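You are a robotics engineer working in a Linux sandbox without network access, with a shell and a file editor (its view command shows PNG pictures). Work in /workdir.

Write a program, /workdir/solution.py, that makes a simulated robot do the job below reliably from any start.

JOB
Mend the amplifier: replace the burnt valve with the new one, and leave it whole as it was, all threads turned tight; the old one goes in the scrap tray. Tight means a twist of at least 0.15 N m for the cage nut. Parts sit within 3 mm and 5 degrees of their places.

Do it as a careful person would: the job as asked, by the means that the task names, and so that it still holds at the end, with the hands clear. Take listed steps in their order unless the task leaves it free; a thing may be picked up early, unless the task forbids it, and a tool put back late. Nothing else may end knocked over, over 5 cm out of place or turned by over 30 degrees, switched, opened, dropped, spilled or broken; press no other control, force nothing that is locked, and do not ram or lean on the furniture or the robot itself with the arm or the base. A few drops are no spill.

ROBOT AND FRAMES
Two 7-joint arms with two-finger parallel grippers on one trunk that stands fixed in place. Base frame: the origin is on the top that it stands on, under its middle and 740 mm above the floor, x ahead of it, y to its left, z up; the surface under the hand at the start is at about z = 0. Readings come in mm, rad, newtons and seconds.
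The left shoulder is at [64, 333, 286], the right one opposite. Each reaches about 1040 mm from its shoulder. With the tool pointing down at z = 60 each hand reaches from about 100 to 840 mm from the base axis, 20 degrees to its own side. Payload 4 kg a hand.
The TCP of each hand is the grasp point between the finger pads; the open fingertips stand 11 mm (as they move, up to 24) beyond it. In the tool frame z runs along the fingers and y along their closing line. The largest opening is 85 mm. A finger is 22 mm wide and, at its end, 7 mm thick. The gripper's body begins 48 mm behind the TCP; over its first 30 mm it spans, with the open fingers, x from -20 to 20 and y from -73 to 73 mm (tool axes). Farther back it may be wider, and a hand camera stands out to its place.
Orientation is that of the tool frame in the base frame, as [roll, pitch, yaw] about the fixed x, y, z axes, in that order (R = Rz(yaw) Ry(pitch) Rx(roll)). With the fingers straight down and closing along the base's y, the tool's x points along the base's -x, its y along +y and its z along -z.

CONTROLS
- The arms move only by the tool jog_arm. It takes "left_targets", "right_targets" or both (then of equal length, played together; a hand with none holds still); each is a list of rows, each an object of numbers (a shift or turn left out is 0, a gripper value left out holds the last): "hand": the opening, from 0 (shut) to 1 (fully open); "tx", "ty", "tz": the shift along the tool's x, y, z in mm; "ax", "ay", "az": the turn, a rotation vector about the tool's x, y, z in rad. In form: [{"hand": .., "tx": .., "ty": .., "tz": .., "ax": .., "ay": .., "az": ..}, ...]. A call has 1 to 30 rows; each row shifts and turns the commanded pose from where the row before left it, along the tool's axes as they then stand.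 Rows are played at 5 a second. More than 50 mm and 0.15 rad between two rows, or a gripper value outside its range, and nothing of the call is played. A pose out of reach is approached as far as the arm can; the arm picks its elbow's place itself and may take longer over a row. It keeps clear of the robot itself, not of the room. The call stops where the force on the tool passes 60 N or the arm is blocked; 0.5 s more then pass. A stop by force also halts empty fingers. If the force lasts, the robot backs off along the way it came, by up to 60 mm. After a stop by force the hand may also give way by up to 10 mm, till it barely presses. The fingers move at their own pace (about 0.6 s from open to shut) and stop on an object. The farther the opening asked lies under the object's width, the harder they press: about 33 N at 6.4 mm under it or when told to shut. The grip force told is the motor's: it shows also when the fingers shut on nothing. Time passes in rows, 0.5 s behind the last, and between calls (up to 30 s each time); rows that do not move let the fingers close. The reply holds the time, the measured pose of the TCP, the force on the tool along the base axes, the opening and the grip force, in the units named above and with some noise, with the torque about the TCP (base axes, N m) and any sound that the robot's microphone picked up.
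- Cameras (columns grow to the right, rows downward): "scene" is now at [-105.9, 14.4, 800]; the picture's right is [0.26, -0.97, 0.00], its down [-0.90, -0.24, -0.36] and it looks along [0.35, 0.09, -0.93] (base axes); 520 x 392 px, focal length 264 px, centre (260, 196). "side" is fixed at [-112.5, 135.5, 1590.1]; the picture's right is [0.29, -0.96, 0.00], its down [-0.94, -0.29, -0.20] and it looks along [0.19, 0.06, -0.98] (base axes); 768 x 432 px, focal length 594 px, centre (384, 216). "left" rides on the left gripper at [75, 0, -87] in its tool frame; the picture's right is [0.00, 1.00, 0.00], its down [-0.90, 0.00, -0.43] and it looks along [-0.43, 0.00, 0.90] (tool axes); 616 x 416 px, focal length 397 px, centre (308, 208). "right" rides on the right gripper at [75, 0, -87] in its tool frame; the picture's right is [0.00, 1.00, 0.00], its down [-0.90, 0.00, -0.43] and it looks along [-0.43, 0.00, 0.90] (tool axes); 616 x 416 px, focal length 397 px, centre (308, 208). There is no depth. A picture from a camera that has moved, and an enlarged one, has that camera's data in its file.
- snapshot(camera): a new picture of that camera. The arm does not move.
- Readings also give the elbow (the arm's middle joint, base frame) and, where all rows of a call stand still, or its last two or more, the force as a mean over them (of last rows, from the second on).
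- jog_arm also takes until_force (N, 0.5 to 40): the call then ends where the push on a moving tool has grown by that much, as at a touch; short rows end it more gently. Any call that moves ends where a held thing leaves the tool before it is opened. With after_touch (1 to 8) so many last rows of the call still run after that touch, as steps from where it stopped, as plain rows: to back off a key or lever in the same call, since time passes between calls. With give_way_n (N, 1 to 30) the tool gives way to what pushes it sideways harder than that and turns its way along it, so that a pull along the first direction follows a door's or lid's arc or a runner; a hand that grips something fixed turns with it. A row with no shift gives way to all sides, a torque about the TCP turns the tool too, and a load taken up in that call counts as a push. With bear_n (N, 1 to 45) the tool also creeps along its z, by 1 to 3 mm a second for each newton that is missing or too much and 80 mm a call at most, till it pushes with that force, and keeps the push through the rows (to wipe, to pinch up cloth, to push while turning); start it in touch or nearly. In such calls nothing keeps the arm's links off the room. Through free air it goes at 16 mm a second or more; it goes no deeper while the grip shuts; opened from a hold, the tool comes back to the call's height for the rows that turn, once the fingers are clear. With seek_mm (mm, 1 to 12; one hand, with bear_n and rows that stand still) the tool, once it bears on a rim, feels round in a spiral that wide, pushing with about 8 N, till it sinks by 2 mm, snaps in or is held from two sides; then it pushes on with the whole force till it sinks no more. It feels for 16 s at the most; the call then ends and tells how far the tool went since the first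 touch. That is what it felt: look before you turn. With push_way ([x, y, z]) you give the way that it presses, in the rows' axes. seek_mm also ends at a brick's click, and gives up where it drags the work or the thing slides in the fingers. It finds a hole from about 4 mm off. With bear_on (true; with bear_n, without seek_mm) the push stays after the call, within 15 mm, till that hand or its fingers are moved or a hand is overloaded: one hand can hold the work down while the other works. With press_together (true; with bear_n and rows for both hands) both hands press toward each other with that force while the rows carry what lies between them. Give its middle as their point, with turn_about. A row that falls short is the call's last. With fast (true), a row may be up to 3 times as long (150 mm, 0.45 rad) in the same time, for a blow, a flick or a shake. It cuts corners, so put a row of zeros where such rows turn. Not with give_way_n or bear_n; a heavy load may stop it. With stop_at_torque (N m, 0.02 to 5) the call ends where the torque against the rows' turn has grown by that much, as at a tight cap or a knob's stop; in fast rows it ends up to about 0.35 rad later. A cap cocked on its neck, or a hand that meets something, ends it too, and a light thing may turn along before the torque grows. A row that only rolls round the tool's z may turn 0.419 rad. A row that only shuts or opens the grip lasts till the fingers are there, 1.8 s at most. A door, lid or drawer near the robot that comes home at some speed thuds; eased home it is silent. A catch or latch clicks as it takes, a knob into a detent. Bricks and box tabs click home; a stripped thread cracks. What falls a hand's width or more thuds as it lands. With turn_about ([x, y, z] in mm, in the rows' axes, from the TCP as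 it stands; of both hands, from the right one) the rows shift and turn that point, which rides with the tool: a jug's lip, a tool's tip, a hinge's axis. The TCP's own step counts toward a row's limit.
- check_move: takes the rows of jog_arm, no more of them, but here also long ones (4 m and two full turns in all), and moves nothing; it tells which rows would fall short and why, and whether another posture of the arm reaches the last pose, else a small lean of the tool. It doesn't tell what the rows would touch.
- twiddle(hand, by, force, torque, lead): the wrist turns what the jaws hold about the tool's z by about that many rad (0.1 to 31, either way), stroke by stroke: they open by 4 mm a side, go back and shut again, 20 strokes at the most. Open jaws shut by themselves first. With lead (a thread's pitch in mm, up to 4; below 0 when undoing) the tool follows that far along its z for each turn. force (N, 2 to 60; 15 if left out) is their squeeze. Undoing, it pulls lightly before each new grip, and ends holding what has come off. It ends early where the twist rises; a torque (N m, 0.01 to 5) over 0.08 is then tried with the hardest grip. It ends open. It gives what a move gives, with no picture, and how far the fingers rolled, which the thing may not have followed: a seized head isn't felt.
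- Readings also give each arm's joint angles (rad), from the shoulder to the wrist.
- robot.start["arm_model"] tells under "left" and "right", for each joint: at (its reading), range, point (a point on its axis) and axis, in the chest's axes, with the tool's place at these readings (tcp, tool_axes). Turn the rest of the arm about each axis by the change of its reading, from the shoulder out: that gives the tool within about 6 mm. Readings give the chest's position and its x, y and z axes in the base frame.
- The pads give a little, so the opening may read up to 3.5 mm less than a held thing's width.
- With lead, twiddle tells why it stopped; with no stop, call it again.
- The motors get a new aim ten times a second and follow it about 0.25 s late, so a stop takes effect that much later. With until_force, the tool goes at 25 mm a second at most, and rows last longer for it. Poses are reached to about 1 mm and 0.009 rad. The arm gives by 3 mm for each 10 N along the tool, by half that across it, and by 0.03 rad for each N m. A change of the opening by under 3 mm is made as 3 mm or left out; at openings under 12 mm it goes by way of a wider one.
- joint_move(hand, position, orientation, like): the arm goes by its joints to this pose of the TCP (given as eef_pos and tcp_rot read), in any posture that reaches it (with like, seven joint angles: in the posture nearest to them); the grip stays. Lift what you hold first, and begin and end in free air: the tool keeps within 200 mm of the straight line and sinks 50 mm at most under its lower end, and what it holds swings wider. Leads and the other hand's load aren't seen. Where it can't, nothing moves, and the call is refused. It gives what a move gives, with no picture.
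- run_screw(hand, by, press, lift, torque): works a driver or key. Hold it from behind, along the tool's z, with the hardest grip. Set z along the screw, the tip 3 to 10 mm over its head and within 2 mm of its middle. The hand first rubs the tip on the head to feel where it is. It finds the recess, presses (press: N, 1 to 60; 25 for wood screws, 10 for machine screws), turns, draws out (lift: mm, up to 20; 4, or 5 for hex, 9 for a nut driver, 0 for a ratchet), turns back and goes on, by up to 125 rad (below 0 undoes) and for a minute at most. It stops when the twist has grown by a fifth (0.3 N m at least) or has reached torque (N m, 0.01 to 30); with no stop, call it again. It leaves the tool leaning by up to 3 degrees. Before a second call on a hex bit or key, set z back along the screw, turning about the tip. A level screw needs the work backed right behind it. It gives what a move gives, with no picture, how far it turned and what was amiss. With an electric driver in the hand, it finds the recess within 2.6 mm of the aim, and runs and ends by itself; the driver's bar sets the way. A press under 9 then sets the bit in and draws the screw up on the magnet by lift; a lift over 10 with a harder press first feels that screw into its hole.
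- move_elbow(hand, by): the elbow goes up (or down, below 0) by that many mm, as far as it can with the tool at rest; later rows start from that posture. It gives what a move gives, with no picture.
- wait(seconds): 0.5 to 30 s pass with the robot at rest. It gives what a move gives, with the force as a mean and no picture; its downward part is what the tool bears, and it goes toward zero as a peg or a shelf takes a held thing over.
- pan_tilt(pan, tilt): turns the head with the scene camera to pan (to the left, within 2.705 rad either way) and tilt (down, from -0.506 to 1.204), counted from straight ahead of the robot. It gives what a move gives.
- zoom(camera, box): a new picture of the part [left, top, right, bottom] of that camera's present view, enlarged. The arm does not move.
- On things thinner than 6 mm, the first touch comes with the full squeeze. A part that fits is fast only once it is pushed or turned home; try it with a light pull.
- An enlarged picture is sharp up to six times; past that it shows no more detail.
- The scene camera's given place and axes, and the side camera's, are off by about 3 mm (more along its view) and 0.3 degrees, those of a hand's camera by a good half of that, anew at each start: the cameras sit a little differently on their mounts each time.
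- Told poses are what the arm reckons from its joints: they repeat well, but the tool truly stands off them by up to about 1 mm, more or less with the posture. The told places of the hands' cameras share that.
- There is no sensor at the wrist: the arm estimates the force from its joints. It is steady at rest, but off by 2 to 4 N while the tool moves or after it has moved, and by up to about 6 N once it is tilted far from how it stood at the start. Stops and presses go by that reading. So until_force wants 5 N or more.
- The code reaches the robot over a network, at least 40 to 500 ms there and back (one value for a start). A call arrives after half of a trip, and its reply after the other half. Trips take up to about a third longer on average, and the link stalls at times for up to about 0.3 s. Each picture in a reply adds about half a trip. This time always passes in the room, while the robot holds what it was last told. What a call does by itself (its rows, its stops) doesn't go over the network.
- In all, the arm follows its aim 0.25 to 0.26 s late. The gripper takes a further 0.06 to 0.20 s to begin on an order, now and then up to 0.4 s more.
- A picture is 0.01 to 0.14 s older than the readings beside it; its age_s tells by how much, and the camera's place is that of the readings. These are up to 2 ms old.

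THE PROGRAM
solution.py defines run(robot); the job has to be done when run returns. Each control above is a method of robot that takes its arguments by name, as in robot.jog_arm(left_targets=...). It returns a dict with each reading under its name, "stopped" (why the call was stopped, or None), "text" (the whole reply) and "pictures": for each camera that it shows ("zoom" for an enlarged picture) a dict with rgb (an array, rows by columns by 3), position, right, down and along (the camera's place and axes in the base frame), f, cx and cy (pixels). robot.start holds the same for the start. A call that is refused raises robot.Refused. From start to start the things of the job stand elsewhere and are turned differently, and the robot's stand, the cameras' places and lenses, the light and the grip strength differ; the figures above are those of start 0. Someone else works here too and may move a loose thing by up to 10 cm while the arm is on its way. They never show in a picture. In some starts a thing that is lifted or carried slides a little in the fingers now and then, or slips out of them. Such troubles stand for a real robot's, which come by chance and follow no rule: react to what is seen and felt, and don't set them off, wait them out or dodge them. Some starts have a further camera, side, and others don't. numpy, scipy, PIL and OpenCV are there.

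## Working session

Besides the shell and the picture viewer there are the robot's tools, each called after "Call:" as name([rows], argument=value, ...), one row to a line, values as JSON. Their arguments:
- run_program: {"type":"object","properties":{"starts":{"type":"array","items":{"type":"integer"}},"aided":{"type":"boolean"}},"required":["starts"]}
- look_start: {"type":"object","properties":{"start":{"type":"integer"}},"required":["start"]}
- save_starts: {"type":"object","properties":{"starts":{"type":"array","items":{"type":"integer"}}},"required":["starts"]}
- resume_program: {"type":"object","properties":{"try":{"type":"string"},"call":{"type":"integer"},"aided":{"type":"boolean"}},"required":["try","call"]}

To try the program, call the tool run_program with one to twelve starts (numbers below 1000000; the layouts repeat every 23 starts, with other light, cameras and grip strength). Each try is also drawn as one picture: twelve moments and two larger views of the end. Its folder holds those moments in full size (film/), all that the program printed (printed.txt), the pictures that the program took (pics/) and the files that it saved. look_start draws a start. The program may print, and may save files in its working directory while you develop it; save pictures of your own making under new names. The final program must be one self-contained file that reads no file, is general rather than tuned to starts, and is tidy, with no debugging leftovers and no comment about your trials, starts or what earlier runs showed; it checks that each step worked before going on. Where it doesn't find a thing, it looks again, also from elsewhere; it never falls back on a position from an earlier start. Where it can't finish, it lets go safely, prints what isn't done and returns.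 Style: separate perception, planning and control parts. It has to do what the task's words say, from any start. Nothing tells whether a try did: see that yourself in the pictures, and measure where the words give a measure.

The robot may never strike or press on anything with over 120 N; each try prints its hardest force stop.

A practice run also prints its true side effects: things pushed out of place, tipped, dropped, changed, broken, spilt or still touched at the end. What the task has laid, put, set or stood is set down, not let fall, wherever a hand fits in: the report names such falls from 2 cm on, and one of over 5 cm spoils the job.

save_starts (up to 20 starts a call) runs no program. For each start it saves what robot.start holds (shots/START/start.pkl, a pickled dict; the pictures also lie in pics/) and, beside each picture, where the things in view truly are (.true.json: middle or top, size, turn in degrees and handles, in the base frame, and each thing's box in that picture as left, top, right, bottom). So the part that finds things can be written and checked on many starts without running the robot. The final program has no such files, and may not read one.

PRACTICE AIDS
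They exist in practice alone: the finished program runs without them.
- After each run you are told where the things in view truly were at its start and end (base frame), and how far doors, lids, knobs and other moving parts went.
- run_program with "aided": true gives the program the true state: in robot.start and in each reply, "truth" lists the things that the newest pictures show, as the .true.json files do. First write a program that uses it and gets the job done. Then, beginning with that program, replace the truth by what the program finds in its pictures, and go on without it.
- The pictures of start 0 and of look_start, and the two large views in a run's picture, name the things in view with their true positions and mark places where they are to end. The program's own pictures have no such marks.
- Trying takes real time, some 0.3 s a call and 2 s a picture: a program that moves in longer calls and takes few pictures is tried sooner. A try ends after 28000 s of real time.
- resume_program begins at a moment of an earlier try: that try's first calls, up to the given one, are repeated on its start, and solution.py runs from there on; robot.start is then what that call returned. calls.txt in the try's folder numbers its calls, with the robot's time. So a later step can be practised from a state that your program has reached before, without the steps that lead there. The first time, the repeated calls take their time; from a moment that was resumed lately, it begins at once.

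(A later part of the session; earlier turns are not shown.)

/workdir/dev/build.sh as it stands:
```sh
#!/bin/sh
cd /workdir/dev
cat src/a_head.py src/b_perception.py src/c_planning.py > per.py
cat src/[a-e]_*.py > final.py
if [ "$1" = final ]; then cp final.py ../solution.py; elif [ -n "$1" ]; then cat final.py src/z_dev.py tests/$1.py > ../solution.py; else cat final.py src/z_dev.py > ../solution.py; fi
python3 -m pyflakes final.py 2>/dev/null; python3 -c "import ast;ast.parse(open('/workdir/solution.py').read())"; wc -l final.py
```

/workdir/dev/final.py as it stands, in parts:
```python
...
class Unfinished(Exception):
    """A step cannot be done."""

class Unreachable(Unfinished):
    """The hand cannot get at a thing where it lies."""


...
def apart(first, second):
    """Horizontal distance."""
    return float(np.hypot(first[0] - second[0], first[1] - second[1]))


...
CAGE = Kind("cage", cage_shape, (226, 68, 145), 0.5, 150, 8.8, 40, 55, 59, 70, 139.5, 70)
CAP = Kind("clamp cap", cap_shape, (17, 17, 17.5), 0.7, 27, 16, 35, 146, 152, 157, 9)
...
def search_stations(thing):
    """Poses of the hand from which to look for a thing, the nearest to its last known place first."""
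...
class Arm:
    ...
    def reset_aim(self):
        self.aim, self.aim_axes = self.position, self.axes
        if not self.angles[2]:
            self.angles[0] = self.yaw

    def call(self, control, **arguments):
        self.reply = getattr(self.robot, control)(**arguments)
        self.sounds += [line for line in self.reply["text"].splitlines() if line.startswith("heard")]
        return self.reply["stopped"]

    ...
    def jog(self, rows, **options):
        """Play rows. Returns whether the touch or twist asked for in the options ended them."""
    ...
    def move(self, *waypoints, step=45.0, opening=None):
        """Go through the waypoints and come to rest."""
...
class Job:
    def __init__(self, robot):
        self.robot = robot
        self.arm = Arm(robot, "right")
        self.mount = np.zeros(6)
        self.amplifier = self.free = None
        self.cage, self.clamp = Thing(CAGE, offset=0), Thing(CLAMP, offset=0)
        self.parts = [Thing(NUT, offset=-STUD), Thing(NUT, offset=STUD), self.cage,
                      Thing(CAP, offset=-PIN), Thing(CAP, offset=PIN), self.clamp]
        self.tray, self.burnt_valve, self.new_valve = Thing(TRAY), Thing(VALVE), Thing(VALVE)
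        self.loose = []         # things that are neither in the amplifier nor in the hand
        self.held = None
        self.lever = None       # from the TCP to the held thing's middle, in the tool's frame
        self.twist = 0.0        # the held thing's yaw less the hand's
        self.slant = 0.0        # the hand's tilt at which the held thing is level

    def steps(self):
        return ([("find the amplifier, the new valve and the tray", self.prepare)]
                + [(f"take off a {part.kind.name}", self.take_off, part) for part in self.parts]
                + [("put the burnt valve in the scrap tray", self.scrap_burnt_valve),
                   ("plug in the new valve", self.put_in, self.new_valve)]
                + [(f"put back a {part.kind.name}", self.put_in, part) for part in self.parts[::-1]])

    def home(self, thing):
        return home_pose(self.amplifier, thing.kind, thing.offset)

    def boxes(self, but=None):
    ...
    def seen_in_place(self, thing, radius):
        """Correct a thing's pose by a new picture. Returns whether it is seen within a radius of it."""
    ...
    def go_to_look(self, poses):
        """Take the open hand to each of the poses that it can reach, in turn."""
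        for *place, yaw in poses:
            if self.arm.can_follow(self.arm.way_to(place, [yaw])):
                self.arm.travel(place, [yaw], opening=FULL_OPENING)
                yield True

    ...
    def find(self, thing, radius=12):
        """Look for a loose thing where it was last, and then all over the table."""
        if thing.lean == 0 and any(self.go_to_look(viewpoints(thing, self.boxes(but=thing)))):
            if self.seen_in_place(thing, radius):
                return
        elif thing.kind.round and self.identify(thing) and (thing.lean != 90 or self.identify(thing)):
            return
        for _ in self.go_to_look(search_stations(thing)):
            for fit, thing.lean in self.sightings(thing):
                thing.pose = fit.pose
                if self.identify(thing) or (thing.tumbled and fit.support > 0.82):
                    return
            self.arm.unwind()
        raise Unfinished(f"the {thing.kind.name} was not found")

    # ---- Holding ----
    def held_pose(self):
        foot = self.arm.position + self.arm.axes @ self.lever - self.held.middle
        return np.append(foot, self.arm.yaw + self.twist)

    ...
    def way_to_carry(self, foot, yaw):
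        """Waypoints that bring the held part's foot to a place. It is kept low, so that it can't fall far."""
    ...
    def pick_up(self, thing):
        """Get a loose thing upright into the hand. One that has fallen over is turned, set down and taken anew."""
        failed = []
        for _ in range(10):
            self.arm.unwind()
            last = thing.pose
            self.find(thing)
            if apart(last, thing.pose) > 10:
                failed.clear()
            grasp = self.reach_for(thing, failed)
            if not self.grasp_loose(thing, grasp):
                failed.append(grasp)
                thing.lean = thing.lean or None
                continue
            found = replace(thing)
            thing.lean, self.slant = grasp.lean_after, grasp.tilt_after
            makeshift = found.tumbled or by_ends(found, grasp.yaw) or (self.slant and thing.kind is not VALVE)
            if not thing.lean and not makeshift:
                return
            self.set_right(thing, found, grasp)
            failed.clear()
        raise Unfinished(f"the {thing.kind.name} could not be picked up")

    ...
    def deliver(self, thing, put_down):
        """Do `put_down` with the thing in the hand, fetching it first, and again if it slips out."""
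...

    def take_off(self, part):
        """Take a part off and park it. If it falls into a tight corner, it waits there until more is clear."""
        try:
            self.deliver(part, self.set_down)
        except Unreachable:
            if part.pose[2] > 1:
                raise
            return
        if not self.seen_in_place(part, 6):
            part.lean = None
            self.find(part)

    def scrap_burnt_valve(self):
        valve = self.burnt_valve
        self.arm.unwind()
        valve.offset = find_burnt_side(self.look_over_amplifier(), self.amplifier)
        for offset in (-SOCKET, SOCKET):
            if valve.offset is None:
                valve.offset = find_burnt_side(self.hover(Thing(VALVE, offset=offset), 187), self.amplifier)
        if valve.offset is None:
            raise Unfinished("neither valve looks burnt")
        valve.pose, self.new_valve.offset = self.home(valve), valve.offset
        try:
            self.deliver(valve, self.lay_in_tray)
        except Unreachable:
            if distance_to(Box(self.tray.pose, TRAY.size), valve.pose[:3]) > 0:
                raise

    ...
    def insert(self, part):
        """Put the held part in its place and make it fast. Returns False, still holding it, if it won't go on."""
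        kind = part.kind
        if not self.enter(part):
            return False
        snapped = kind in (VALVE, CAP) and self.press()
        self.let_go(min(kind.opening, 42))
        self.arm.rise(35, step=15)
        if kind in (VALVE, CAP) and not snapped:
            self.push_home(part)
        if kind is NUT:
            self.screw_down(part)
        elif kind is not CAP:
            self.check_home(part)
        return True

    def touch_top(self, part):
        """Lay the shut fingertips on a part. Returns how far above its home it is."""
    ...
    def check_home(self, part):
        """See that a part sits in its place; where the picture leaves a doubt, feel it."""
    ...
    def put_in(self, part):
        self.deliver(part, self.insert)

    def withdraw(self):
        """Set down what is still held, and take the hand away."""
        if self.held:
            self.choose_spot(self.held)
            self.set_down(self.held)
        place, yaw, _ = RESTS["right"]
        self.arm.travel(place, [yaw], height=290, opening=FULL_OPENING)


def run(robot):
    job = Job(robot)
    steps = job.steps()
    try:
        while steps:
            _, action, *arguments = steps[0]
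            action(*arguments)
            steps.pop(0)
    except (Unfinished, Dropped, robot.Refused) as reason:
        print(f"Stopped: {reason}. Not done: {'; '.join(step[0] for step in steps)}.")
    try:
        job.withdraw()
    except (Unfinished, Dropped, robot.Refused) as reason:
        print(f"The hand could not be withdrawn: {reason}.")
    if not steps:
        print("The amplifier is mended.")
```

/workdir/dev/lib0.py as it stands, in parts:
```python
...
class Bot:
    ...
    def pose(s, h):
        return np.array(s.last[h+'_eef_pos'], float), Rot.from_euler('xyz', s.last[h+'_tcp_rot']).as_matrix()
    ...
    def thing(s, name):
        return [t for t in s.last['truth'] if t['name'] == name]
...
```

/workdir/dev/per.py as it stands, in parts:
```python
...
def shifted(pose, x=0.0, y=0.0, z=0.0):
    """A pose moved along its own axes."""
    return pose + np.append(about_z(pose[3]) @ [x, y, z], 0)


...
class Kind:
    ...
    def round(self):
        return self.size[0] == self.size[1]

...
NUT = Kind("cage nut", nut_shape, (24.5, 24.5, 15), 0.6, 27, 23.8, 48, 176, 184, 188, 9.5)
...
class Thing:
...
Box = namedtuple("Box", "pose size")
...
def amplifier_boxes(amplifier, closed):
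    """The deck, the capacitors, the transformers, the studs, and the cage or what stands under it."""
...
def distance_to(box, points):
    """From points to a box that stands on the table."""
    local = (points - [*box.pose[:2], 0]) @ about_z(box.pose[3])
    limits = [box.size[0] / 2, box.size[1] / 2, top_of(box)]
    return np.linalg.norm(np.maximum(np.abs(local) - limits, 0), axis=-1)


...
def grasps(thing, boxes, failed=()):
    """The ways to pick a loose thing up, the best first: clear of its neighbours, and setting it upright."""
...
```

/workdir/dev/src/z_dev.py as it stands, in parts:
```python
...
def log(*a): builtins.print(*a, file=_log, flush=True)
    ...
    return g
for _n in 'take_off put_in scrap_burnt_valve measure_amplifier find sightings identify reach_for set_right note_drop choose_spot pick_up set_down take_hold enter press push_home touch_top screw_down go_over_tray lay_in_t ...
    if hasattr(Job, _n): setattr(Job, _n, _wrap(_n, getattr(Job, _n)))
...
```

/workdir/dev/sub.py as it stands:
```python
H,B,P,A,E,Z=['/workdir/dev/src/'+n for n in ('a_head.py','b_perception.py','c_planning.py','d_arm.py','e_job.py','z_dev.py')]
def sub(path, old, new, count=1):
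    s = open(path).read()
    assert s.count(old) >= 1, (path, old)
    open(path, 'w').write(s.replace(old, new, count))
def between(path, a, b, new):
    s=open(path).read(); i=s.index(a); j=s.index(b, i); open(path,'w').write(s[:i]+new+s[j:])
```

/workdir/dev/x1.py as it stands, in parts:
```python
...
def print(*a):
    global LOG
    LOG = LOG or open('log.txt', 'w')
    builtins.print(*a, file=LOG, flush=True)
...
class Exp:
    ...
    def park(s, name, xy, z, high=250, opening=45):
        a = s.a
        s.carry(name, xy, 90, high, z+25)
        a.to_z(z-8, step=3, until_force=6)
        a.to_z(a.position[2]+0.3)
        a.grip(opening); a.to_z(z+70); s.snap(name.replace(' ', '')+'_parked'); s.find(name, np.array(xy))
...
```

View /workdir/dev/v74.png

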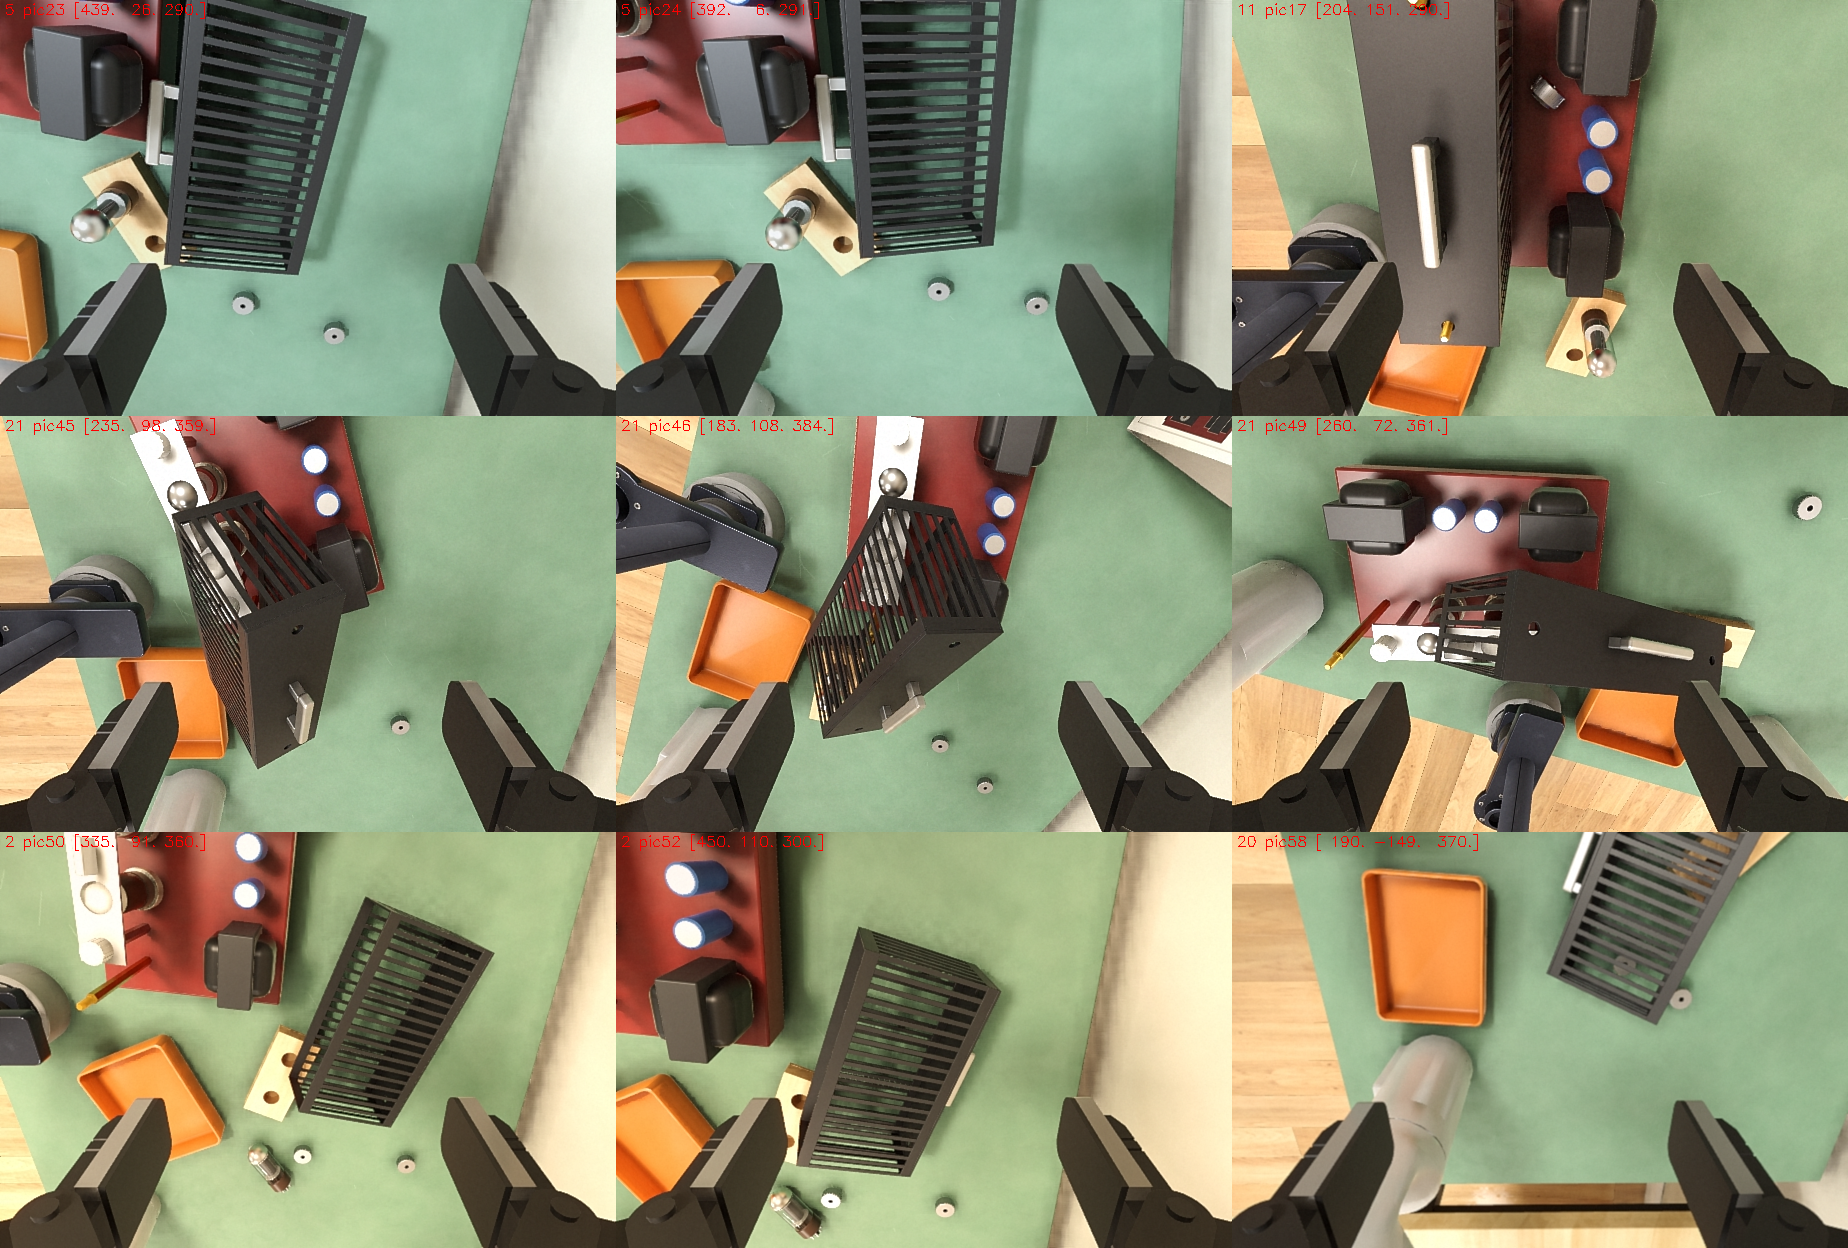

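```bash
cd /workdir/dev; cat > t75.py <<'E'
from per import *
from multiprocessing import Pool
amp=np.array([146,138,0,88.])
def one(a):
    u,v,closed,lean,yaw=a
    boxes=[Box(np.zeros(4),(110,110,800))]+amplifier_boxes(amp,closed)
    p=shifted(amp,u,v,55); p[3]=yaw
    return bool(grasps(Thing(NUT,p,lean),boxes))
pts=[(u,v) for u in range(-120,121,24) for v in (-48,-56,-70,-80)]
hard=amplifier_boxes(amp,True)[1:]
pts=[(u,v) for u,v in pts if min(distance_to(b,shifted(amp,u,v)[:3]) for b in hard)>10]
with Pool(4) as P:
  for closed in (True,False):
    for lean,yaw in ((0,0),(90,48),(90,130)):
        r=P.map(one,[(u,v,closed,lean,yaw) for u,v in pts]); print(closed,lean,yaw,len(pts),round(np.mean(r),2))
print(one((38,-61,False,90,48)),one((38,-61,True,90,48)))
E
python3 t75.py; cat tests/drop.py | head -40; sed -n 260,300p src/b_perception.py
```

```text
True 0 0 22 0.05
True 90 48 22 0.05
True 90 130 22 0.05
False 0 0 22 0.73
False 90 48 22 0.68
False 90 130 22 0.55
False False


# ---------------- development test: let a part fall on purpose, then recover it ----------------
WHICH = 'nut'
def _let_fall(job, thing, rng, k):
    arm = job.arm
    share = rng.uniform(0.3, 0.8) if k % 2 else rng.uniform(0.0, 0.3)
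    home = job.home(thing)
    place = home[:2] + share * (thing.spot[:2] - home[:2]) + rng.normal(0, 25, 2)
    hang = job.tcp_height(0)
    foot = low_route(np.r_[place, 0], np.r_[place + 1, 0], thing.kind, hang, job.boxes())[0, 2] - hang
    tilt = rng.choice([0, 35, 50]) if foot < 60 else 0
    if not thing.kind.round: tilt = 0
    arm.travel([*place, foot + hang + 10], [90, tilt], height=max(CRUISE, 212 + hang))
    log('TEST drop', thing.kind.name, 'at', place, 'foot', foot, 'tilt', tilt)
    run_ = 45 * (thing.spot[:2] - home[:2]) / apart(thing.spot, home)
    arm.held_width = None
    arm.move(arm.aim + [*run_, 0], step=10, opening=thing.kind.opening)
    arm.call('wait', seconds=1.5)
    job.note_drop(thing)
def _test(robot):
    job = Job(robot); rng = np.random.default_rng(int(abs(robot.start['right_eef_pos'][1]) * 10 + robot.start['pictures']['scene']['f'] * 100))
    job.prepare()
    count = dict(nut=1, cap=4, clamp=6, valve=6)[WHICH]
    for part in job.parts[:count]: job.take_off(part)
    thing = job.parts[count - 1]
    for k in range(1, 5):
        try: job.pick_up(thing); _let_fall(job, thing, rng, k); job.take_off(thing)
        except Unfinished as e:
            print('FAILED', k, e, [(t['centre'], t['tilt']) for t in _state['truth'] if t['name'] == thing.kind.name]); log('TEST failed'); break
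        print('ok', k); log('TEST ok')
    job.withdraw()
_run = _test
    contrast = cv2.GaussianBlur(view.image - cv2.medianBlur(image, 1 + 2 * int(1.5 * size)), (0, 0), size / 4)
    contrast = np.linalg.norm(contrast, axis=-1)
    pixels = np.argwhere((contrast == ndimage.maximum_filter(contrast, int(size))) & (contrast > 15))[:, ::-1]
    return pixels[view.shows(pixels - 0.7 * size) & view.shows(pixels + 0.7 * size) & off_fingers(view, pixels)]


def likeliest(view, kind, places, radius):
    """Those few of the places at which a picture most nearly shows a part, corrected by its fit."""
    def openness(place):
        around = view.colours(place[:2] + (radius + 12) * heading(np.arange(0, 360, 15)), place[2])
        return np.mean(is_table(around) | is_orange(around))

    def shines(place):
        colours = view.colours(place[:2] + grid(radius, 1.5)[:, :2], place[2] + 12)
        return np.mean((colours.mean(-1) > 100) & ~is_table(colours) & ~is_orange(colours)) > 0.04

    rated = []
    places = [place for place in places if shines(place) and (place[2] or openness(place) > 0.15)]
    for place in sorted(places, key=openness, reverse=True)[:20]:
        fit = recognise(view, kind, place, radius)[0]
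        if fit.support > 0.5:
            rated.append((fit.support + 0.3 * openness(place), np.array([*fit.pose[:2], *place[2:]])))
    return [place for _, place in sorted(rated, key=lambda entry: -entry[0])[:4]]


def hues(colours):
    """Logarithms of red over green and of green over blue."""
    logs = np.log(colours + 10)
    return logs[..., 0] - logs[..., 1], logs[..., 1] - logs[..., 2]


def is_table(colours):
    red, yellow = hues(colours)
    return (red < -0.02) & (yellow - red > 0.2)


def is_orange(colours):
    red, yellow = hues(colours)
    return (red > 0.2) & (yellow > 0.4) & (red + yellow > 0.9) & (colours[..., 0] > 110)
```

```bash
cd /workdir/dev; rm -rf old/src_064; cp -r src old/src_064; python3 - <<'E'
from sub import *
sub(H,'''class Unreachable(Unfinished):''','''class Lost(Unfinished):
    """A thing cannot be found."""


class Unreachable(Unfinished):''')
between(E,'    def steps(self):','    def home(self, thing):','''    def steps(self):
        """Each step is its wording, an action and its arguments. The action may return steps to do next."""
        return ([("find the amplifier, the new valve and the tray", self.prepare)]
                + [(f"take off a {part.kind.name}", self.take_off, part) for part in self.parts]
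                + [("put the burnt valve in the scrap tray", self.scrap_burnt_valve),
                   ("pick up what has fallen into the amplifier", self.gather),
                   ("plug in the new valve", self.put_in, self.new_valve)]
                + [(f"put back a {part.kind.name}", self.put_back, part) for part in self.parts[::-1]])

''')
sub(E,'''        self.held = None
        self.lever''','''        self.strays = []        # those of them that have fallen and could not be fetched so far
        self.held = None
        self.lever''')
sub(E,'''        for _ in self.go_to_look(search_stations(thing)):
''','''        last = thing.pose
        for _ in self.go_to_look(search_stations(thing)):
''')
sub(E,'''        raise Unfinished(f"the {thing.kind.name} was not found")
''','''        thing.pose, thing.lean = last, None
        raise Lost(f"the {thing.kind.name} was not found")
''')
sub(E,'''raise Unfinished(f"the {thing.kind.name} could not be picked up")''','''raise Unreachable(f"the {thing.kind.name} could not be picked up")''')
between(E,'    def take_off(self, part):','    def scrap_burnt_valve','''    def park(self, part):
        self.deliver(part, self.set_down)
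        if not self.seen_in_place(part, 6):
            part.lean = None
            self.find(part)

    def take_off(self, part):
        """Take a part off and park it. If it falls into a tight corner, it waits there until more is clear."""
        try:
            self.park(part)
        except (Lost, Unreachable) as reason:
            if not part.kind.round and (isinstance(reason, Lost) or part.pose[2] > 1):
                raise       # it may be lying over the valves
            self.strays.append(part)

    def gather(self):
        strays, self.strays = self.strays, []
        for part in strays:
            self.take_off(part)

''')
sub(E,'''        elif kind is not CAP:
            self.check_home(part)
        return True
''','''        elif kind is not CAP:
            self.check_home(part)
        part.pose = self.home(part)
        return True
''')
sub(E,'''        self.deliver(part, self.insert)

''','''        self.deliver(part, self.insert)

    def put_back(self, part):
        """Put a part back. If a nut falls into a tight corner, returns the steps that open the amplifier for it."""
        try:
            return self.put_in(part)
        except (Lost, Unreachable):
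            if part.kind is not NUT:
                raise
        covers = [other for other in self.parts if other.kind in (NUT, CAGE) and other not in self.loose]
        return ([(f"take off a {other.kind.name} again", self.park, other) for other in covers]
                + [("pick up the fallen cage nut", self.park, part)]
                + [(f"put back a {other.kind.name}", self.put_in, other) for other in [*covers[::-1], part]])

''')
sub(E,'''            action(*arguments)
            steps.pop(0)
''','''            steps[:1] = action(*arguments) or []
''')
sub(Z,"'take_off put_in ","'take_off park gather put_back put_in ")
E
cat > tests/deckdrop.py <<'E'


# test: the far nut is let go over the deck, once on its way out or once on its way back
_carry = Job.carry
def _test_carry(job, foot, yaw):
    t = _state.setdefault('test', dict(rng=np.random.default_rng(int(job.robot.start['pictures']['scene']['f'] * 100)), done=False))
    t.setdefault('outward', t['rng'].random() < 0.5)
    nut, arm = job.parts[1], job.arm
    home = job.home(nut)
    if t['done'] or job.held is not nut or apart(arm.position, foot) < 200 or (apart(foot, home) > 100) != t['outward']:
        return _carry(job, foot, yaw)
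    t['done'] = True
    way = job.way_to_carry(foot, yaw)[:-1]
    want = t['rng'].uniform(70, 130) + (0 if t['outward'] else 70)
    k = int(np.argmin([abs(apart(w, home) - want) for w in way]))
    arm.move(*way[:k - 1 if t['outward'] else k], step=40)
    log('TEST drop at', job.held_pose(), 'outward', t['outward'])
    arm.held_width = None
    rest = way[k - 1:k + 1] if t['outward'] else way[k:k + 2]
    rows, _ = arm.rows(rest, 40); rows[0]['hand'] = 0.45
    arm.jog(rows); arm.reset_aim()
    arm.call('wait', seconds=1.5)
    seen = job.robot.snapshot(camera='right').get('truth', []) + job.robot.pan_tilt(pan=0, tilt=1.2).get('truth', [])
    print('drop out' if t['outward'] else 'drop back', {(tuple(x['centre']), x['tilt']) for x in seen if x['name'] == 'cage nut' and 'centre' in x})
    raise Dropped
Job.carry = _test_carry
E
./build.sh deckdrop; awk 'length>120' final.py
```

```text
1898 final.py
```

Call:
run_program(starts=[11,1,3,6,7,10,12,13], aided=true)

```text
start 11: the program ran to its end; ended at 1567 s after 704 calls; force stops 0; side effects: none; picture: runs/065_start11/film.png
truly, at the start (base frame, mm): amplifier chassis middle [189.0, 136.0, 94.0], turned -92.0 degrees; valve cage middle [146.0, 138.0, 128.0], turned -92.0 degrees; new valve middle [266.0, -85.0, 55.0], turned 161.0 degrees; cage nut middle [149.0, 234.0, 184.0], turned -92.0 degrees; cage nut middle [143.0, 42.0, 184.0], turned -92.0 degrees; scrap tray top [66.0, -156.0, 2.0], turned -108.0 degrees; valve stand middle [256.0, -113.0, 11.0], turned -109.0 degrees
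truly, at the end (base frame, mm): amplifier chassis middle [189.0, 136.0, 94.0], turned -92.0 degrees; valve cage middle [146.0, 138.0, 128.0], turned -92.0 degrees; new valve middle [145.0, 110.0, 102.0], turned 159.0 degrees; cage nut middle [149.0, 234.0, 183.0], turned -79.0 degrees; cage nut middle [469.0, -244.0, 8.0], turned 19.0 degrees; burnt valve middle [68.0, -153.0, 19.0], turned -115.0 degrees; scrap tray top [66.0, -156.0, 2.0], turned -108.0 degrees; valve stand middle [256.0, -113.0, 11.0], turned -109.0 degrees; amplifier leaflet middle [408.0, 533.0, 133.0], turned -76.0 degrees; scrap tray middle [66.0, -156.0, 18.0], turned -108.0 degrees
drop out {((178.0, 178.0, 184.0), 0), ((469.0, -244.0, 8.0), 0)}
Stopped: the cage nut does not get tight. Not done: put back a cage nut; put back a cage nut.

start 1: the program ran to its end; ended at 1144 s after 525 calls; force stops 0; side effects: none; picture: runs/065_start1/film.png
truly, at the start (base frame, mm): amplifier chassis middle [240.0, 167.0, 94.0], turned -93.0 degrees; valve cage middle [197.0, 170.0, 128.0], turned -93.0 degrees; new valve middle [244.0, -89.0, 55.0], turned -171.0 degrees; cage nut middle [203.0, 266.0, 184.0], turned -93.0 degrees; cage nut middle [192.0, 74.0, 184.0], turned -93.0 degrees; burnt valve middle [196.0, 142.0, 102.0], turned -93.0 degrees; scrap tray top [56.0, -156.0, 2.0], turned -108.0 degrees; valve stand middle [249.0, -118.0, 11.0], turned -81.0 degrees
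truly, at the end (base frame, mm): amplifier chassis middle [240.0, 167.0, 94.0], turned -93.0 degrees; valve cage middle [197.0, 171.0, 128.0], turned -93.0 degrees; good valve middle [199.0, 198.0, 102.0], turned -93.0 degrees; new valve middle [196.0, 142.0, 102.0], turned -173.0 degrees; cage nut middle [203.0, 266.0, 183.0], turned 90.0 degrees; cage nut middle [192.0, 74.0, 183.0], turned 0.0 degrees; burnt valve middle [58.0, -155.0, 19.0], turned -113.0 degrees; scrap tray top [56.0, -156.0, 2.0], turned -108.0 degrees; valve stand middle [249.0, -118.0, 11.0], turned -81.0 degrees; scrap tray middle [56.0, -156.0, 18.0], turned -108.0 degrees
drop out {((471.0, -244.0, 8.0), 0), ((212.0, 238.0, 184.0), 0)}
The amplifier is mended.

start 3: the program ran to its end; ended at 1391 s after 618 calls; force stops 0; side effects: none; picture: runs/065_start3/film.png
truly, at the start (base frame, mm): amplifier chassis middle [219.0, 158.0, 94.0], turned -91.0 degrees; valve cage middle [176.0, 158.0, 128.0], turned -91.0 degrees; good valve middle [176.0, 186.0, 102.0], turned -91.0 degrees; new valve middle [317.0, -95.0, 55.0], turned -150.0 degrees; cage nut middle [177.0, 254.0, 184.0], turned -91.0 degrees; cage nut middle [174.0, 62.0, 184.0], turned -91.0 degrees; burnt valve middle [175.0, 130.0, 102.0], turned -91.0 degrees; scrap tray top [154.0, -98.0, 2.0], turned -108.0 degrees
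truly, at the end (base frame, mm): amplifier chassis middle [219.0, 157.0, 94.0], turned -91.0 degrees; valve cage middle [176.0, 159.0, 127.0], turned -91.0 degrees; good valve middle [176.0, 186.0, 102.0], turned -91.0 degrees; new valve middle [175.0, 130.0, 102.0], turned -151.0 degrees; cage nut middle [177.0, 254.0, 183.0], turned 83.0 degrees; cage nut middle [174.0, 62.0, 183.0], turned 34.0 degrees; burnt valve middle [156.0, -100.0, 19.0], turned -125.0 degrees; scrap tray top [154.0, -98.0, 2.0], turned -108.0 degrees; valve stand middle [332.0, -121.0, 11.0], turned -60.0 degrees; scrap tray middle [154.0, -98.0, 18.0], turned -108.0 degrees
drop out {((199.0, 209.0, 184.0), 0), ((471.0, -236.0, 8.0), 0)}
The amplifier is mended.

start 6: the program ran to its end; ended at 1128 s after 518 calls; force stops 0; side effects: none; picture: runs/065_start6/film.png
truly, at the start (base frame, mm): amplifier chassis middle [236.0, 134.0, 94.0], turned -68.0 degrees; valve cage middle [196.0, 118.0, 128.0], turned -68.0 degrees; new valve middle [271.0, -79.0, 55.0], turned 152.0 degrees; cage nut middle [160.0, 207.0, 184.0], turned -68.0 degrees; cage nut middle [232.0, 29.0, 184.0], turned -68.0 degrees; scrap tray top [64.0, -166.0, 2.0], turned -59.0 degrees; amplifier leaflet middle [465.0, 556.0, 133.0], turned -77.0 degrees; valve stand middle [257.0, -105.0, 11.0], turned -118.0 degrees
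truly, at the end (base frame, mm): amplifier chassis middle [236.0, 134.0, 94.0], turned -68.0 degrees; valve cage middle [196.0, 118.0, 127.0], turned -68.0 degrees; new valve middle [206.0, 92.0, 102.0], turned 174.0 degrees; cage nut middle [160.0, 207.0, 183.0], turned 88.0 degrees; cage nut middle [232.0, 29.0, 183.0], turned 26.0 degrees; burnt valve middle [74.0, -167.0, 19.0], turned -115.0 degrees; scrap tray top [64.0, -166.0, 2.0], turned -59.0 degrees; valve stand middle [257.0, -105.0, 11.0], turned -118.0 degrees; scrap tray middle [64.0, -166.0, 18.0], turned -59.0 degrees; amplifier leaflet middle [465.0, 556.0, 133.0], turned -77.0 degrees
drop back {((470.0, -245.0, 8.0), 0), ((229.0, 74.0, 184.0), 0)}
The amplifier is mended.

start 7: the program ran to its end; ended at 1153 s after 484 calls; force stops 0; side effects: none; picture: runs/065_start7/film.png
truly, at the start (base frame, mm): amplifier chassis middle [181.0, 73.0, 94.0], turned -92.0 degrees; valve cage middle [138.0, 75.0, 128.0], turned -92.0 degrees; good valve middle [139.0, 103.0, 102.0], turned -92.0 degrees; new valve middle [208.0, -220.0, 55.0], turned 165.0 degrees; cage nut middle [141.0, 171.0, 184.0], turned -92.0 degrees; cage nut middle [135.0, -21.0, 184.0], turned -92.0 degrees; burnt valve middle [137.0, 47.0, 102.0], turned -92.0 degrees; scrap tray top [30.0, -180.0, 2.0], turned -93.0 degrees; amplifier leaflet middle [414.0, 362.0, 133.0], turned -93.0 degrees
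truly, at the end (base frame, mm): amplifier chassis middle [181.0, 73.0, 94.0], turned -92.0 degrees; valve clamp middle [138.0, 75.0, 154.0], turned -92.0 degrees; valve cage middle [479.0, -31.0, 73.0], turned -90.0 degrees; good valve middle [139.0, 103.0, 102.0], turned -92.0 degrees; new valve middle [137.0, 47.0, 102.0], turned 128.0 degrees; clamp cap middle [140.0, 139.0, 155.0], turned -91.0 degrees; clamp cap middle [136.0, 11.0, 155.0], turned -92.0 degrees; cage nut middle [210.0, 69.0, 63.0], turned 78.0 degrees; cage nut middle [468.0, -246.0, 8.0], turned 19.0 degrees; burnt valve middle [32.0, -178.0, 19.0], turned -84.0 degrees; scrap tray top [29.0, -180.0, 2.0], turned -93.0 degrees; valve stand middle [200.0, -249.0, 11.0], turned -105.0 degrees; scrap tray middle [29.0, -180.0, 18.0], turned -93.0 degrees; amplifier leaflet middle [414.0, 362.0, 133.0], turned -93.0 degrees
drop back {((210.0, 69.0, 63.0), 0), ((468.0, -246.0, 8.0), 0)}
Stopped: the cage nut lies where the hand cannot get at it. Not done: pick up the fallen cage nut; put back a cage; put back a cage nut; put back a cage nut.

start 10: the program ran to its end; ended at 1377 s after 565 calls; force stops 0; side effects: none; picture: runs/065_start10/film.png
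truly, at the start (base frame, mm): amplifier chassis middle [219.0, 125.0, 94.0], turned -98.0 degrees; valve cage middle [176.0, 131.0, 128.0], turned -98.0 degrees; good valve middle [180.0, 159.0, 102.0], turned -98.0 degrees; new valve middle [280.0, -125.0, 55.0], turned 171.0 degrees; cage nut middle [189.0, 226.0, 184.0], turned -98.0 degrees; cage nut middle [164.0, 36.0, 184.0], turned -98.0 degrees; burnt valve middle [173.0, 103.0, 102.0], turned -98.0 degrees; scrap tray top [135.0, -132.0, 2.0], turned -104.0 degrees; valve stand middle [276.0, -155.0, 11.0], turned -99.0 degrees; amplifier leaflet middle [499.0, 396.0, 133.0], turned -92.0 degrees; scrap tray middle [135.0, -132.0, 18.0], turned -104.0 degrees
truly, at the end (base frame, mm): amplifier chassis middle [219.0, 125.0, 94.0], turned -98.0 degrees; valve cage middle [177.0, 132.0, 128.0], turned -98.0 degrees; good valve middle [180.0, 159.0, 102.0], turned -98.0 degrees; new valve middle [173.0, 103.0, 102.0], turned 163.0 degrees; cage nut middle [189.0, 226.0, 183.0], turned 68.0 degrees; cage nut middle [164.0, 36.0, 183.0], turned -3.0 degrees; burnt valve middle [137.0, -143.0, 19.0], turned -144.0 degrees; scrap tray top [135.0, -132.0, 2.0], turned -104.0 degrees; valve stand middle [276.0, -155.0, 11.0], turned -99.0 degrees; scrap tray middle [135.0, -132.0, 18.0], turned -104.0 degrees
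drop out {((471.0, -244.0, 8.0), 0), ((210.0, 188.0, 184.0), 0)}
The amplifier is mended.

start 12: the program ran to its end; ended at 798 s after 422 calls; force stops 0; side effects: none; picture: runs/065_start12/film.png
truly, at the start (base frame, mm): amplifier chassis middle [198.0, 72.0, 94.0], turned -85.0 degrees; valve cage middle [155.0, 68.0, 128.0], turned -85.0 degrees; new valve middle [189.0, -135.0, 55.0], turned -175.0 degrees; cage nut middle [147.0, 164.0, 184.0], turned -85.0 degrees; cage nut middle [163.0, -27.0, 184.0], turned -85.0 degrees; scrap tray top [49.0, -179.0, 2.0], turned -101.0 degrees; amplifier leaflet middle [455.0, 373.0, 133.0], turned -102.0 degrees; valve stand middle [192.0, -165.0, 11.0], turned -85.0 degrees
truly, at the end (base frame, mm): amplifier chassis middle [198.0, 72.0, 94.0], turned -85.0 degrees; valve clamp middle [155.0, 69.0, 154.0], turned -85.0 degrees; valve cage middle [486.0, -31.0, 73.0], turned -90.0 degrees; good valve middle [153.0, 96.0, 102.0], turned -85.0 degrees; new valve middle [157.0, 40.0, 102.0], turned -170.0 degrees; clamp cap middle [150.0, 132.0, 155.0], turned -85.0 degrees; clamp cap middle [160.0, 5.0, 155.0], turned -85.0 degrees; cage nut middle [223.0, 40.0, 63.0], turned 102.0 degrees; cage nut middle [470.0, -245.0, 8.0], turned 17.0 degrees; burnt valve middle [48.0, -176.0, 19.0], turned -104.0 degrees; scrap tray top [49.0, -179.0, 2.0], turned -101.0 degrees; valve stand middle [192.0, -165.0, 11.0], turned -85.0 degrees; scrap tray middle [49.0, -179.0, 18.0], turned -101.0 degrees
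drop back {((223.0, 40.0, 63.0), 0), ((470.0, -245.0, 8.0), 0)}
Stopped: the cage nut lies where the hand cannot get at it. Not done: pick up the fallen cage nut; put back a cage; put back a cage nut; put back a cage nut.

start 13: the program ran to its end; ended at 1024 s after 509 calls; force stops 0; side effects: none; picture: runs/065_start13/film.png
truly, at the start (base frame, mm): amplifier chassis middle [210.0, 88.0, 94.0], turned -94.0 degrees; valve cage middle [168.0, 91.0, 128.0], turned -94.0 degrees; new valve middle [212.0, -121.0, 55.0], turned -150.0 degrees; cage nut middle [174.0, 187.0, 184.0], turned -94.0 degrees; cage nut middle [161.0, -5.0, 184.0], turned -94.0 degrees; scrap tray top [57.0, -162.0, 2.0], turned -75.0 degrees; valve stand middle [227.0, -147.0, 11.0], turned -60.0 degrees
truly, at the end (base frame, mm): amplifier chassis middle [210.0, 88.0, 94.0], turned -94.0 degrees; valve cage middle [168.0, 91.0, 128.0], turned -93.0 degrees; new valve middle [166.0, 63.0, 102.0], turned -154.0 degrees; cage nut middle [174.0, 187.0, 184.0], turned 70.0 degrees; cage nut middle [161.0, -5.0, 183.0], turned -2.0 degrees; burnt valve middle [60.0, -158.0, 19.0], turned -116.0 degrees; scrap tray top [57.0, -162.0, 2.0], turned -75.0 degrees; valve stand middle [227.0, -147.0, 11.0], turned -60.0 degrees; scrap tray middle [57.0, -162.0, 18.0], turned -75.0 degrees
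drop back {((471.0, -245.0, 8.0), 0), ((261.0, 14.0, 129.0), 0)}
The amplifier is mended.
```

```bash
cd /workdir/dev; cp old/solution_061.py ../solution.py; awk '/CALL screw_down/{f=1} f' ../runs/065_start11/log.txt | grep -E "FIT locate_height|twiddle|stopped|RAISE|CALL" | cut -c1-330 | sed -E 's/q=\[[^]]*\]//' | head -40; grep -n "CALL enter (<cage nut" -A22 ../runs/065_start11/log.txt | grep -v "jog_arm 3 " | sed -E 's/q=\[[^]]*\]//' | cut -c1-200 | head -24
```

```text
CALL screw_down (<cage nut [ 365.1 -197.8   -0.    29.9] lean=0>)
FIT locate_height pic100 nut_shape (3, 13) d=[ 0.6 -0.   9.1  0. ] -> [149.1 236.5 185.1  87.7] s=0.96 truth-fit=[-0.1 -2.5 -3.1] tilt 0
  #551 [1042.4] twiddle 0['hand', 'by', 'lead', 'torque'] p=[149.6 235.2 203.2] F=[ 0.4  1.9 -1.5] Mz=0.03 w=38.2 g=0.0  the twist at the wrist rose to the torque asked for ['fingers rolled: 0.035', 'strokes: 2']
FIT locate_height pic101 nut_shape (3, 13) d=[ 0.5 -0.   3.2  0. ] -> [149.  236.5 179.2  87.7] s=0.93 truth-fit=[-0.  -2.5 -3.2] tilt 0
  #574 [1116.7] twiddle 0['hand', 'by', 'lead', 'torque'] p=[149.8 235.6 203.8] F=[1.4 1.8 0.8] Mz=-0.02 w=38.2 g=0.1  the twist at the wrist rose to the torque asked for ['fingers rolled: 0.367', 'strokes: 2']
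FIT locate_height pic102 nut_shape (3, 13) d=[ 0.5 -0.   3.2  0. ] -> [149.  236.5 179.2  87.7] s=0.99 truth-fit=[ 0.  -2.5 -3.2] tilt 0
  #595 [1190.9] twiddle 0['hand', 'by', 'lead', 'torque'] p=[149.8 235.9 203.9] F=[ 0.7  1.4 -0.4] Mz=0.11 w=38.2 g=0.1  the twist at the wrist rose to the torque asked for ['fingers rolled: 0.227', 'strokes: 2']
FIT locate_height pic103 nut_shape (3, 13) d=[ 0.7 -0.   3.2  0. ] -> [149.1 236.5 179.2  87.7] s=0.97 truth-fit=[-0.1 -2.5 -3.2] tilt 0
  #618 [1268.8] twiddle 0['hand', 'by', 'lead', 'torque'] p=[149.9 236.3 203.7] F=[1.5 2.  0. ] Mz=0.16 w=38.2 g=0.1  the twist at the wrist rose to the torque asked for ['fingers rolled: 0.227', 'strokes: 2']
FIT locate_height pic104 nut_shape (3, 13) d=[ 0.6 -0.   3.1  0. ] -> [149.1 236.5 179.1  87.7] s=0.99 truth-fit=[-0.1 -2.5 -3.1] tilt 0
  #639 [1344.2] twiddle 0['hand', 'by', 'lead', 'torque'] p=[149.9 235.9 204. ] F=[0.  2.5 0.1] Mz=-0.01 w=38.2 g=0.0  the twist at the wrist rose to the torque asked for ['fingers rolled: 0.209', 'strokes: 2']
FIT locate_height pic105 nut_shape (3, 13) d=[ 0.7 -0.   3.1  0. ] -> [149.2 236.5 179.1  87.7] s=0.99 truth-fit=[-0.2 -2.5 -3.1] tilt 0
  #660 [1420.6] twiddle 0['hand', 'by', 'lead', 'torque'] p=[149.9 235.8 203.7] F=[ 1.9  1.4 -0.7] Mz=0.04 w=38.2 g=0.0  the twist at the wrist rose to the torque asked for ['fingers rolled: 0.297', 'strokes: 2']
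FIT locate_height pic106 nut_shape (3, 13) d=[ 0.6 -0.   3.1  0. ] -> [149.1 236.5 179.1  87.7] s=1.00 truth-fit=[-0.1 -2.5 -3.1] tilt 0
  #681 [1497.0] twiddle 0['hand', 'by', 'lead', 'torque'] p=[149.8 235.9 203.9] F=[ 0.  2. -1.] Mz=-0.05 w=38.2 g=0.0  the twist at the wrist rose to the torque asked for ['fingers rolled: 0.209', 'strokes: 2']
FIT locate_height pic107 nut_shape (3, 13) d=[ 0.5 -0.   3.1  0. ] -> [149.  236.5 179.1  87.7] s=0.97 truth-fit=[-0.  -2.5 -3.1] tilt 0
  #700 [1549.0] jog_arm 9['stop_at_torque'] p=[150.3 234.6 203.9] F=[0.9 1.3 0.9] Mz=0.09 w=24.1 g=18.0  stopped in row 4 (right hand): the torque grew by the amount asked; the commanded pose is now the measured one 
  #701 [1560.6] twiddle 0['hand', 'by', 'lead', 'torque'] p=[150.1 234.3 203.6] F=[1.5 1.6 0. ] Mz=0.11 w=36.7 g=0.1  the twist at the wrist rose to the torque asked for ['fingers rolled: 0.035', 'strokes: 2']
RAISE screw_down Unfinished the cage nut does not get tight
RAISE put_in Unfinished the cage nut does not get tight
RAISE put_back Unfinished the cage nut does not get tight
CALL withdraw ()
827:CALL enter (<cage nut [ 365.1 -197.8   -0.    29.9] lean=0>)
828-  #500 [887.2] jog_arm 24 p=[150.4 234.2 240.4] F=[-0.7  1.6 -1.1] Mz=0.04 w=24.1 g=36.3   
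829-  #501 snapshot {'camera': 'right'} pic 97
830-FIT locate pic97 chassis_shape (8, 2) d=[-1.   1.4 -0.  -0.2] -> [145.2 139.8  -0.   88.1] s=0.66 
831-FIT locate_height pic97 nut_shape (12, 4) d=[-0.  -0.  -0.7  0. ] -> [150.  234.6 212.6  28.4] s=0.86 truth-fit=[ 0.  -1.6  0.4] tilt 0
832-HELD cage nut d=[-0.  -0.  -0.7  0. ] -> [150.  234.6 212.6  28.4] s=0.86 truth-fit=[ 0.  -1.6  0.4] tilt 0
834-  #503 [890.1] jog_arm 4['until_force'] p=[149.1 234.5 223.4] F=[ 1.1  1.2 -0.4] Mz=0.14 w=24.1 g=35.3   
838-  #507 [896.6] jog_arm 17['until_force'] p=[149.3 234.6 209.3] F=[0.  1.  1.6] Mz=0.07 w=24.1 g=35.3  stopped in row 12 (right hand): the force on the tool changed by as much as was asked; the com
839-  #508 snapshot {'camera': 'right'} pic 98
840-FIT locate_height pic98 nut_shape (12, 4) d=[-0.  -0.   0.5  0. ] -> [148.8 234.9 182.1  27.9] s=0.81 truth-fit=[ 0.2 -0.9 -0.1] tilt 0
841-HELD cage nut d=[-0.  -0.   0.5  0. ] -> [148.8 234.9 182.1  27.9] s=0.81 truth-fit=[ 0.2 -0.9 -0.1] tilt 0
842-RET enter True held=[148.8 234.9 182.1  27.9] lever=[ 0.3 -0.5 17.7]
843-  #509 [898.0] jog_arm 1 p=[149.3 234.6 209.3] F=[0.  1.  1.1] Mz=0.08 w=42.1 g=0.0   
844-  #510 [899.6] jog_arm 5 p=[149.2 234.  244.7] F=[ 1.6  0.9 -1.1] Mz=0.06 w=42.1 g=0.0   
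845-CALL screw_down (<cage nut [ 365.1 -197.8   -0.    29.9] lean=0>)
846-  #511 [901.4] jog_arm 5 p=[149.  234.4 237.8] F=[0.9 0.5 1. ] Mz=0.08 w=47.9 g=0.1   
847-  #512 snapshot {'camera': 'right'} pic 99
848-FIT locate pic99 chassis_shape (8, 2) d=[-1.6  2.2 -0.  -0.6] -> [144.6 140.6  -0.   87.7] s=0.54 
849-  #513 [903.3] jog_arm 5 p=[149.  236.4 238.2] F=[ 0.3 -0.6  0.7] Mz=0.11 w=47.9 g=0.1   
```

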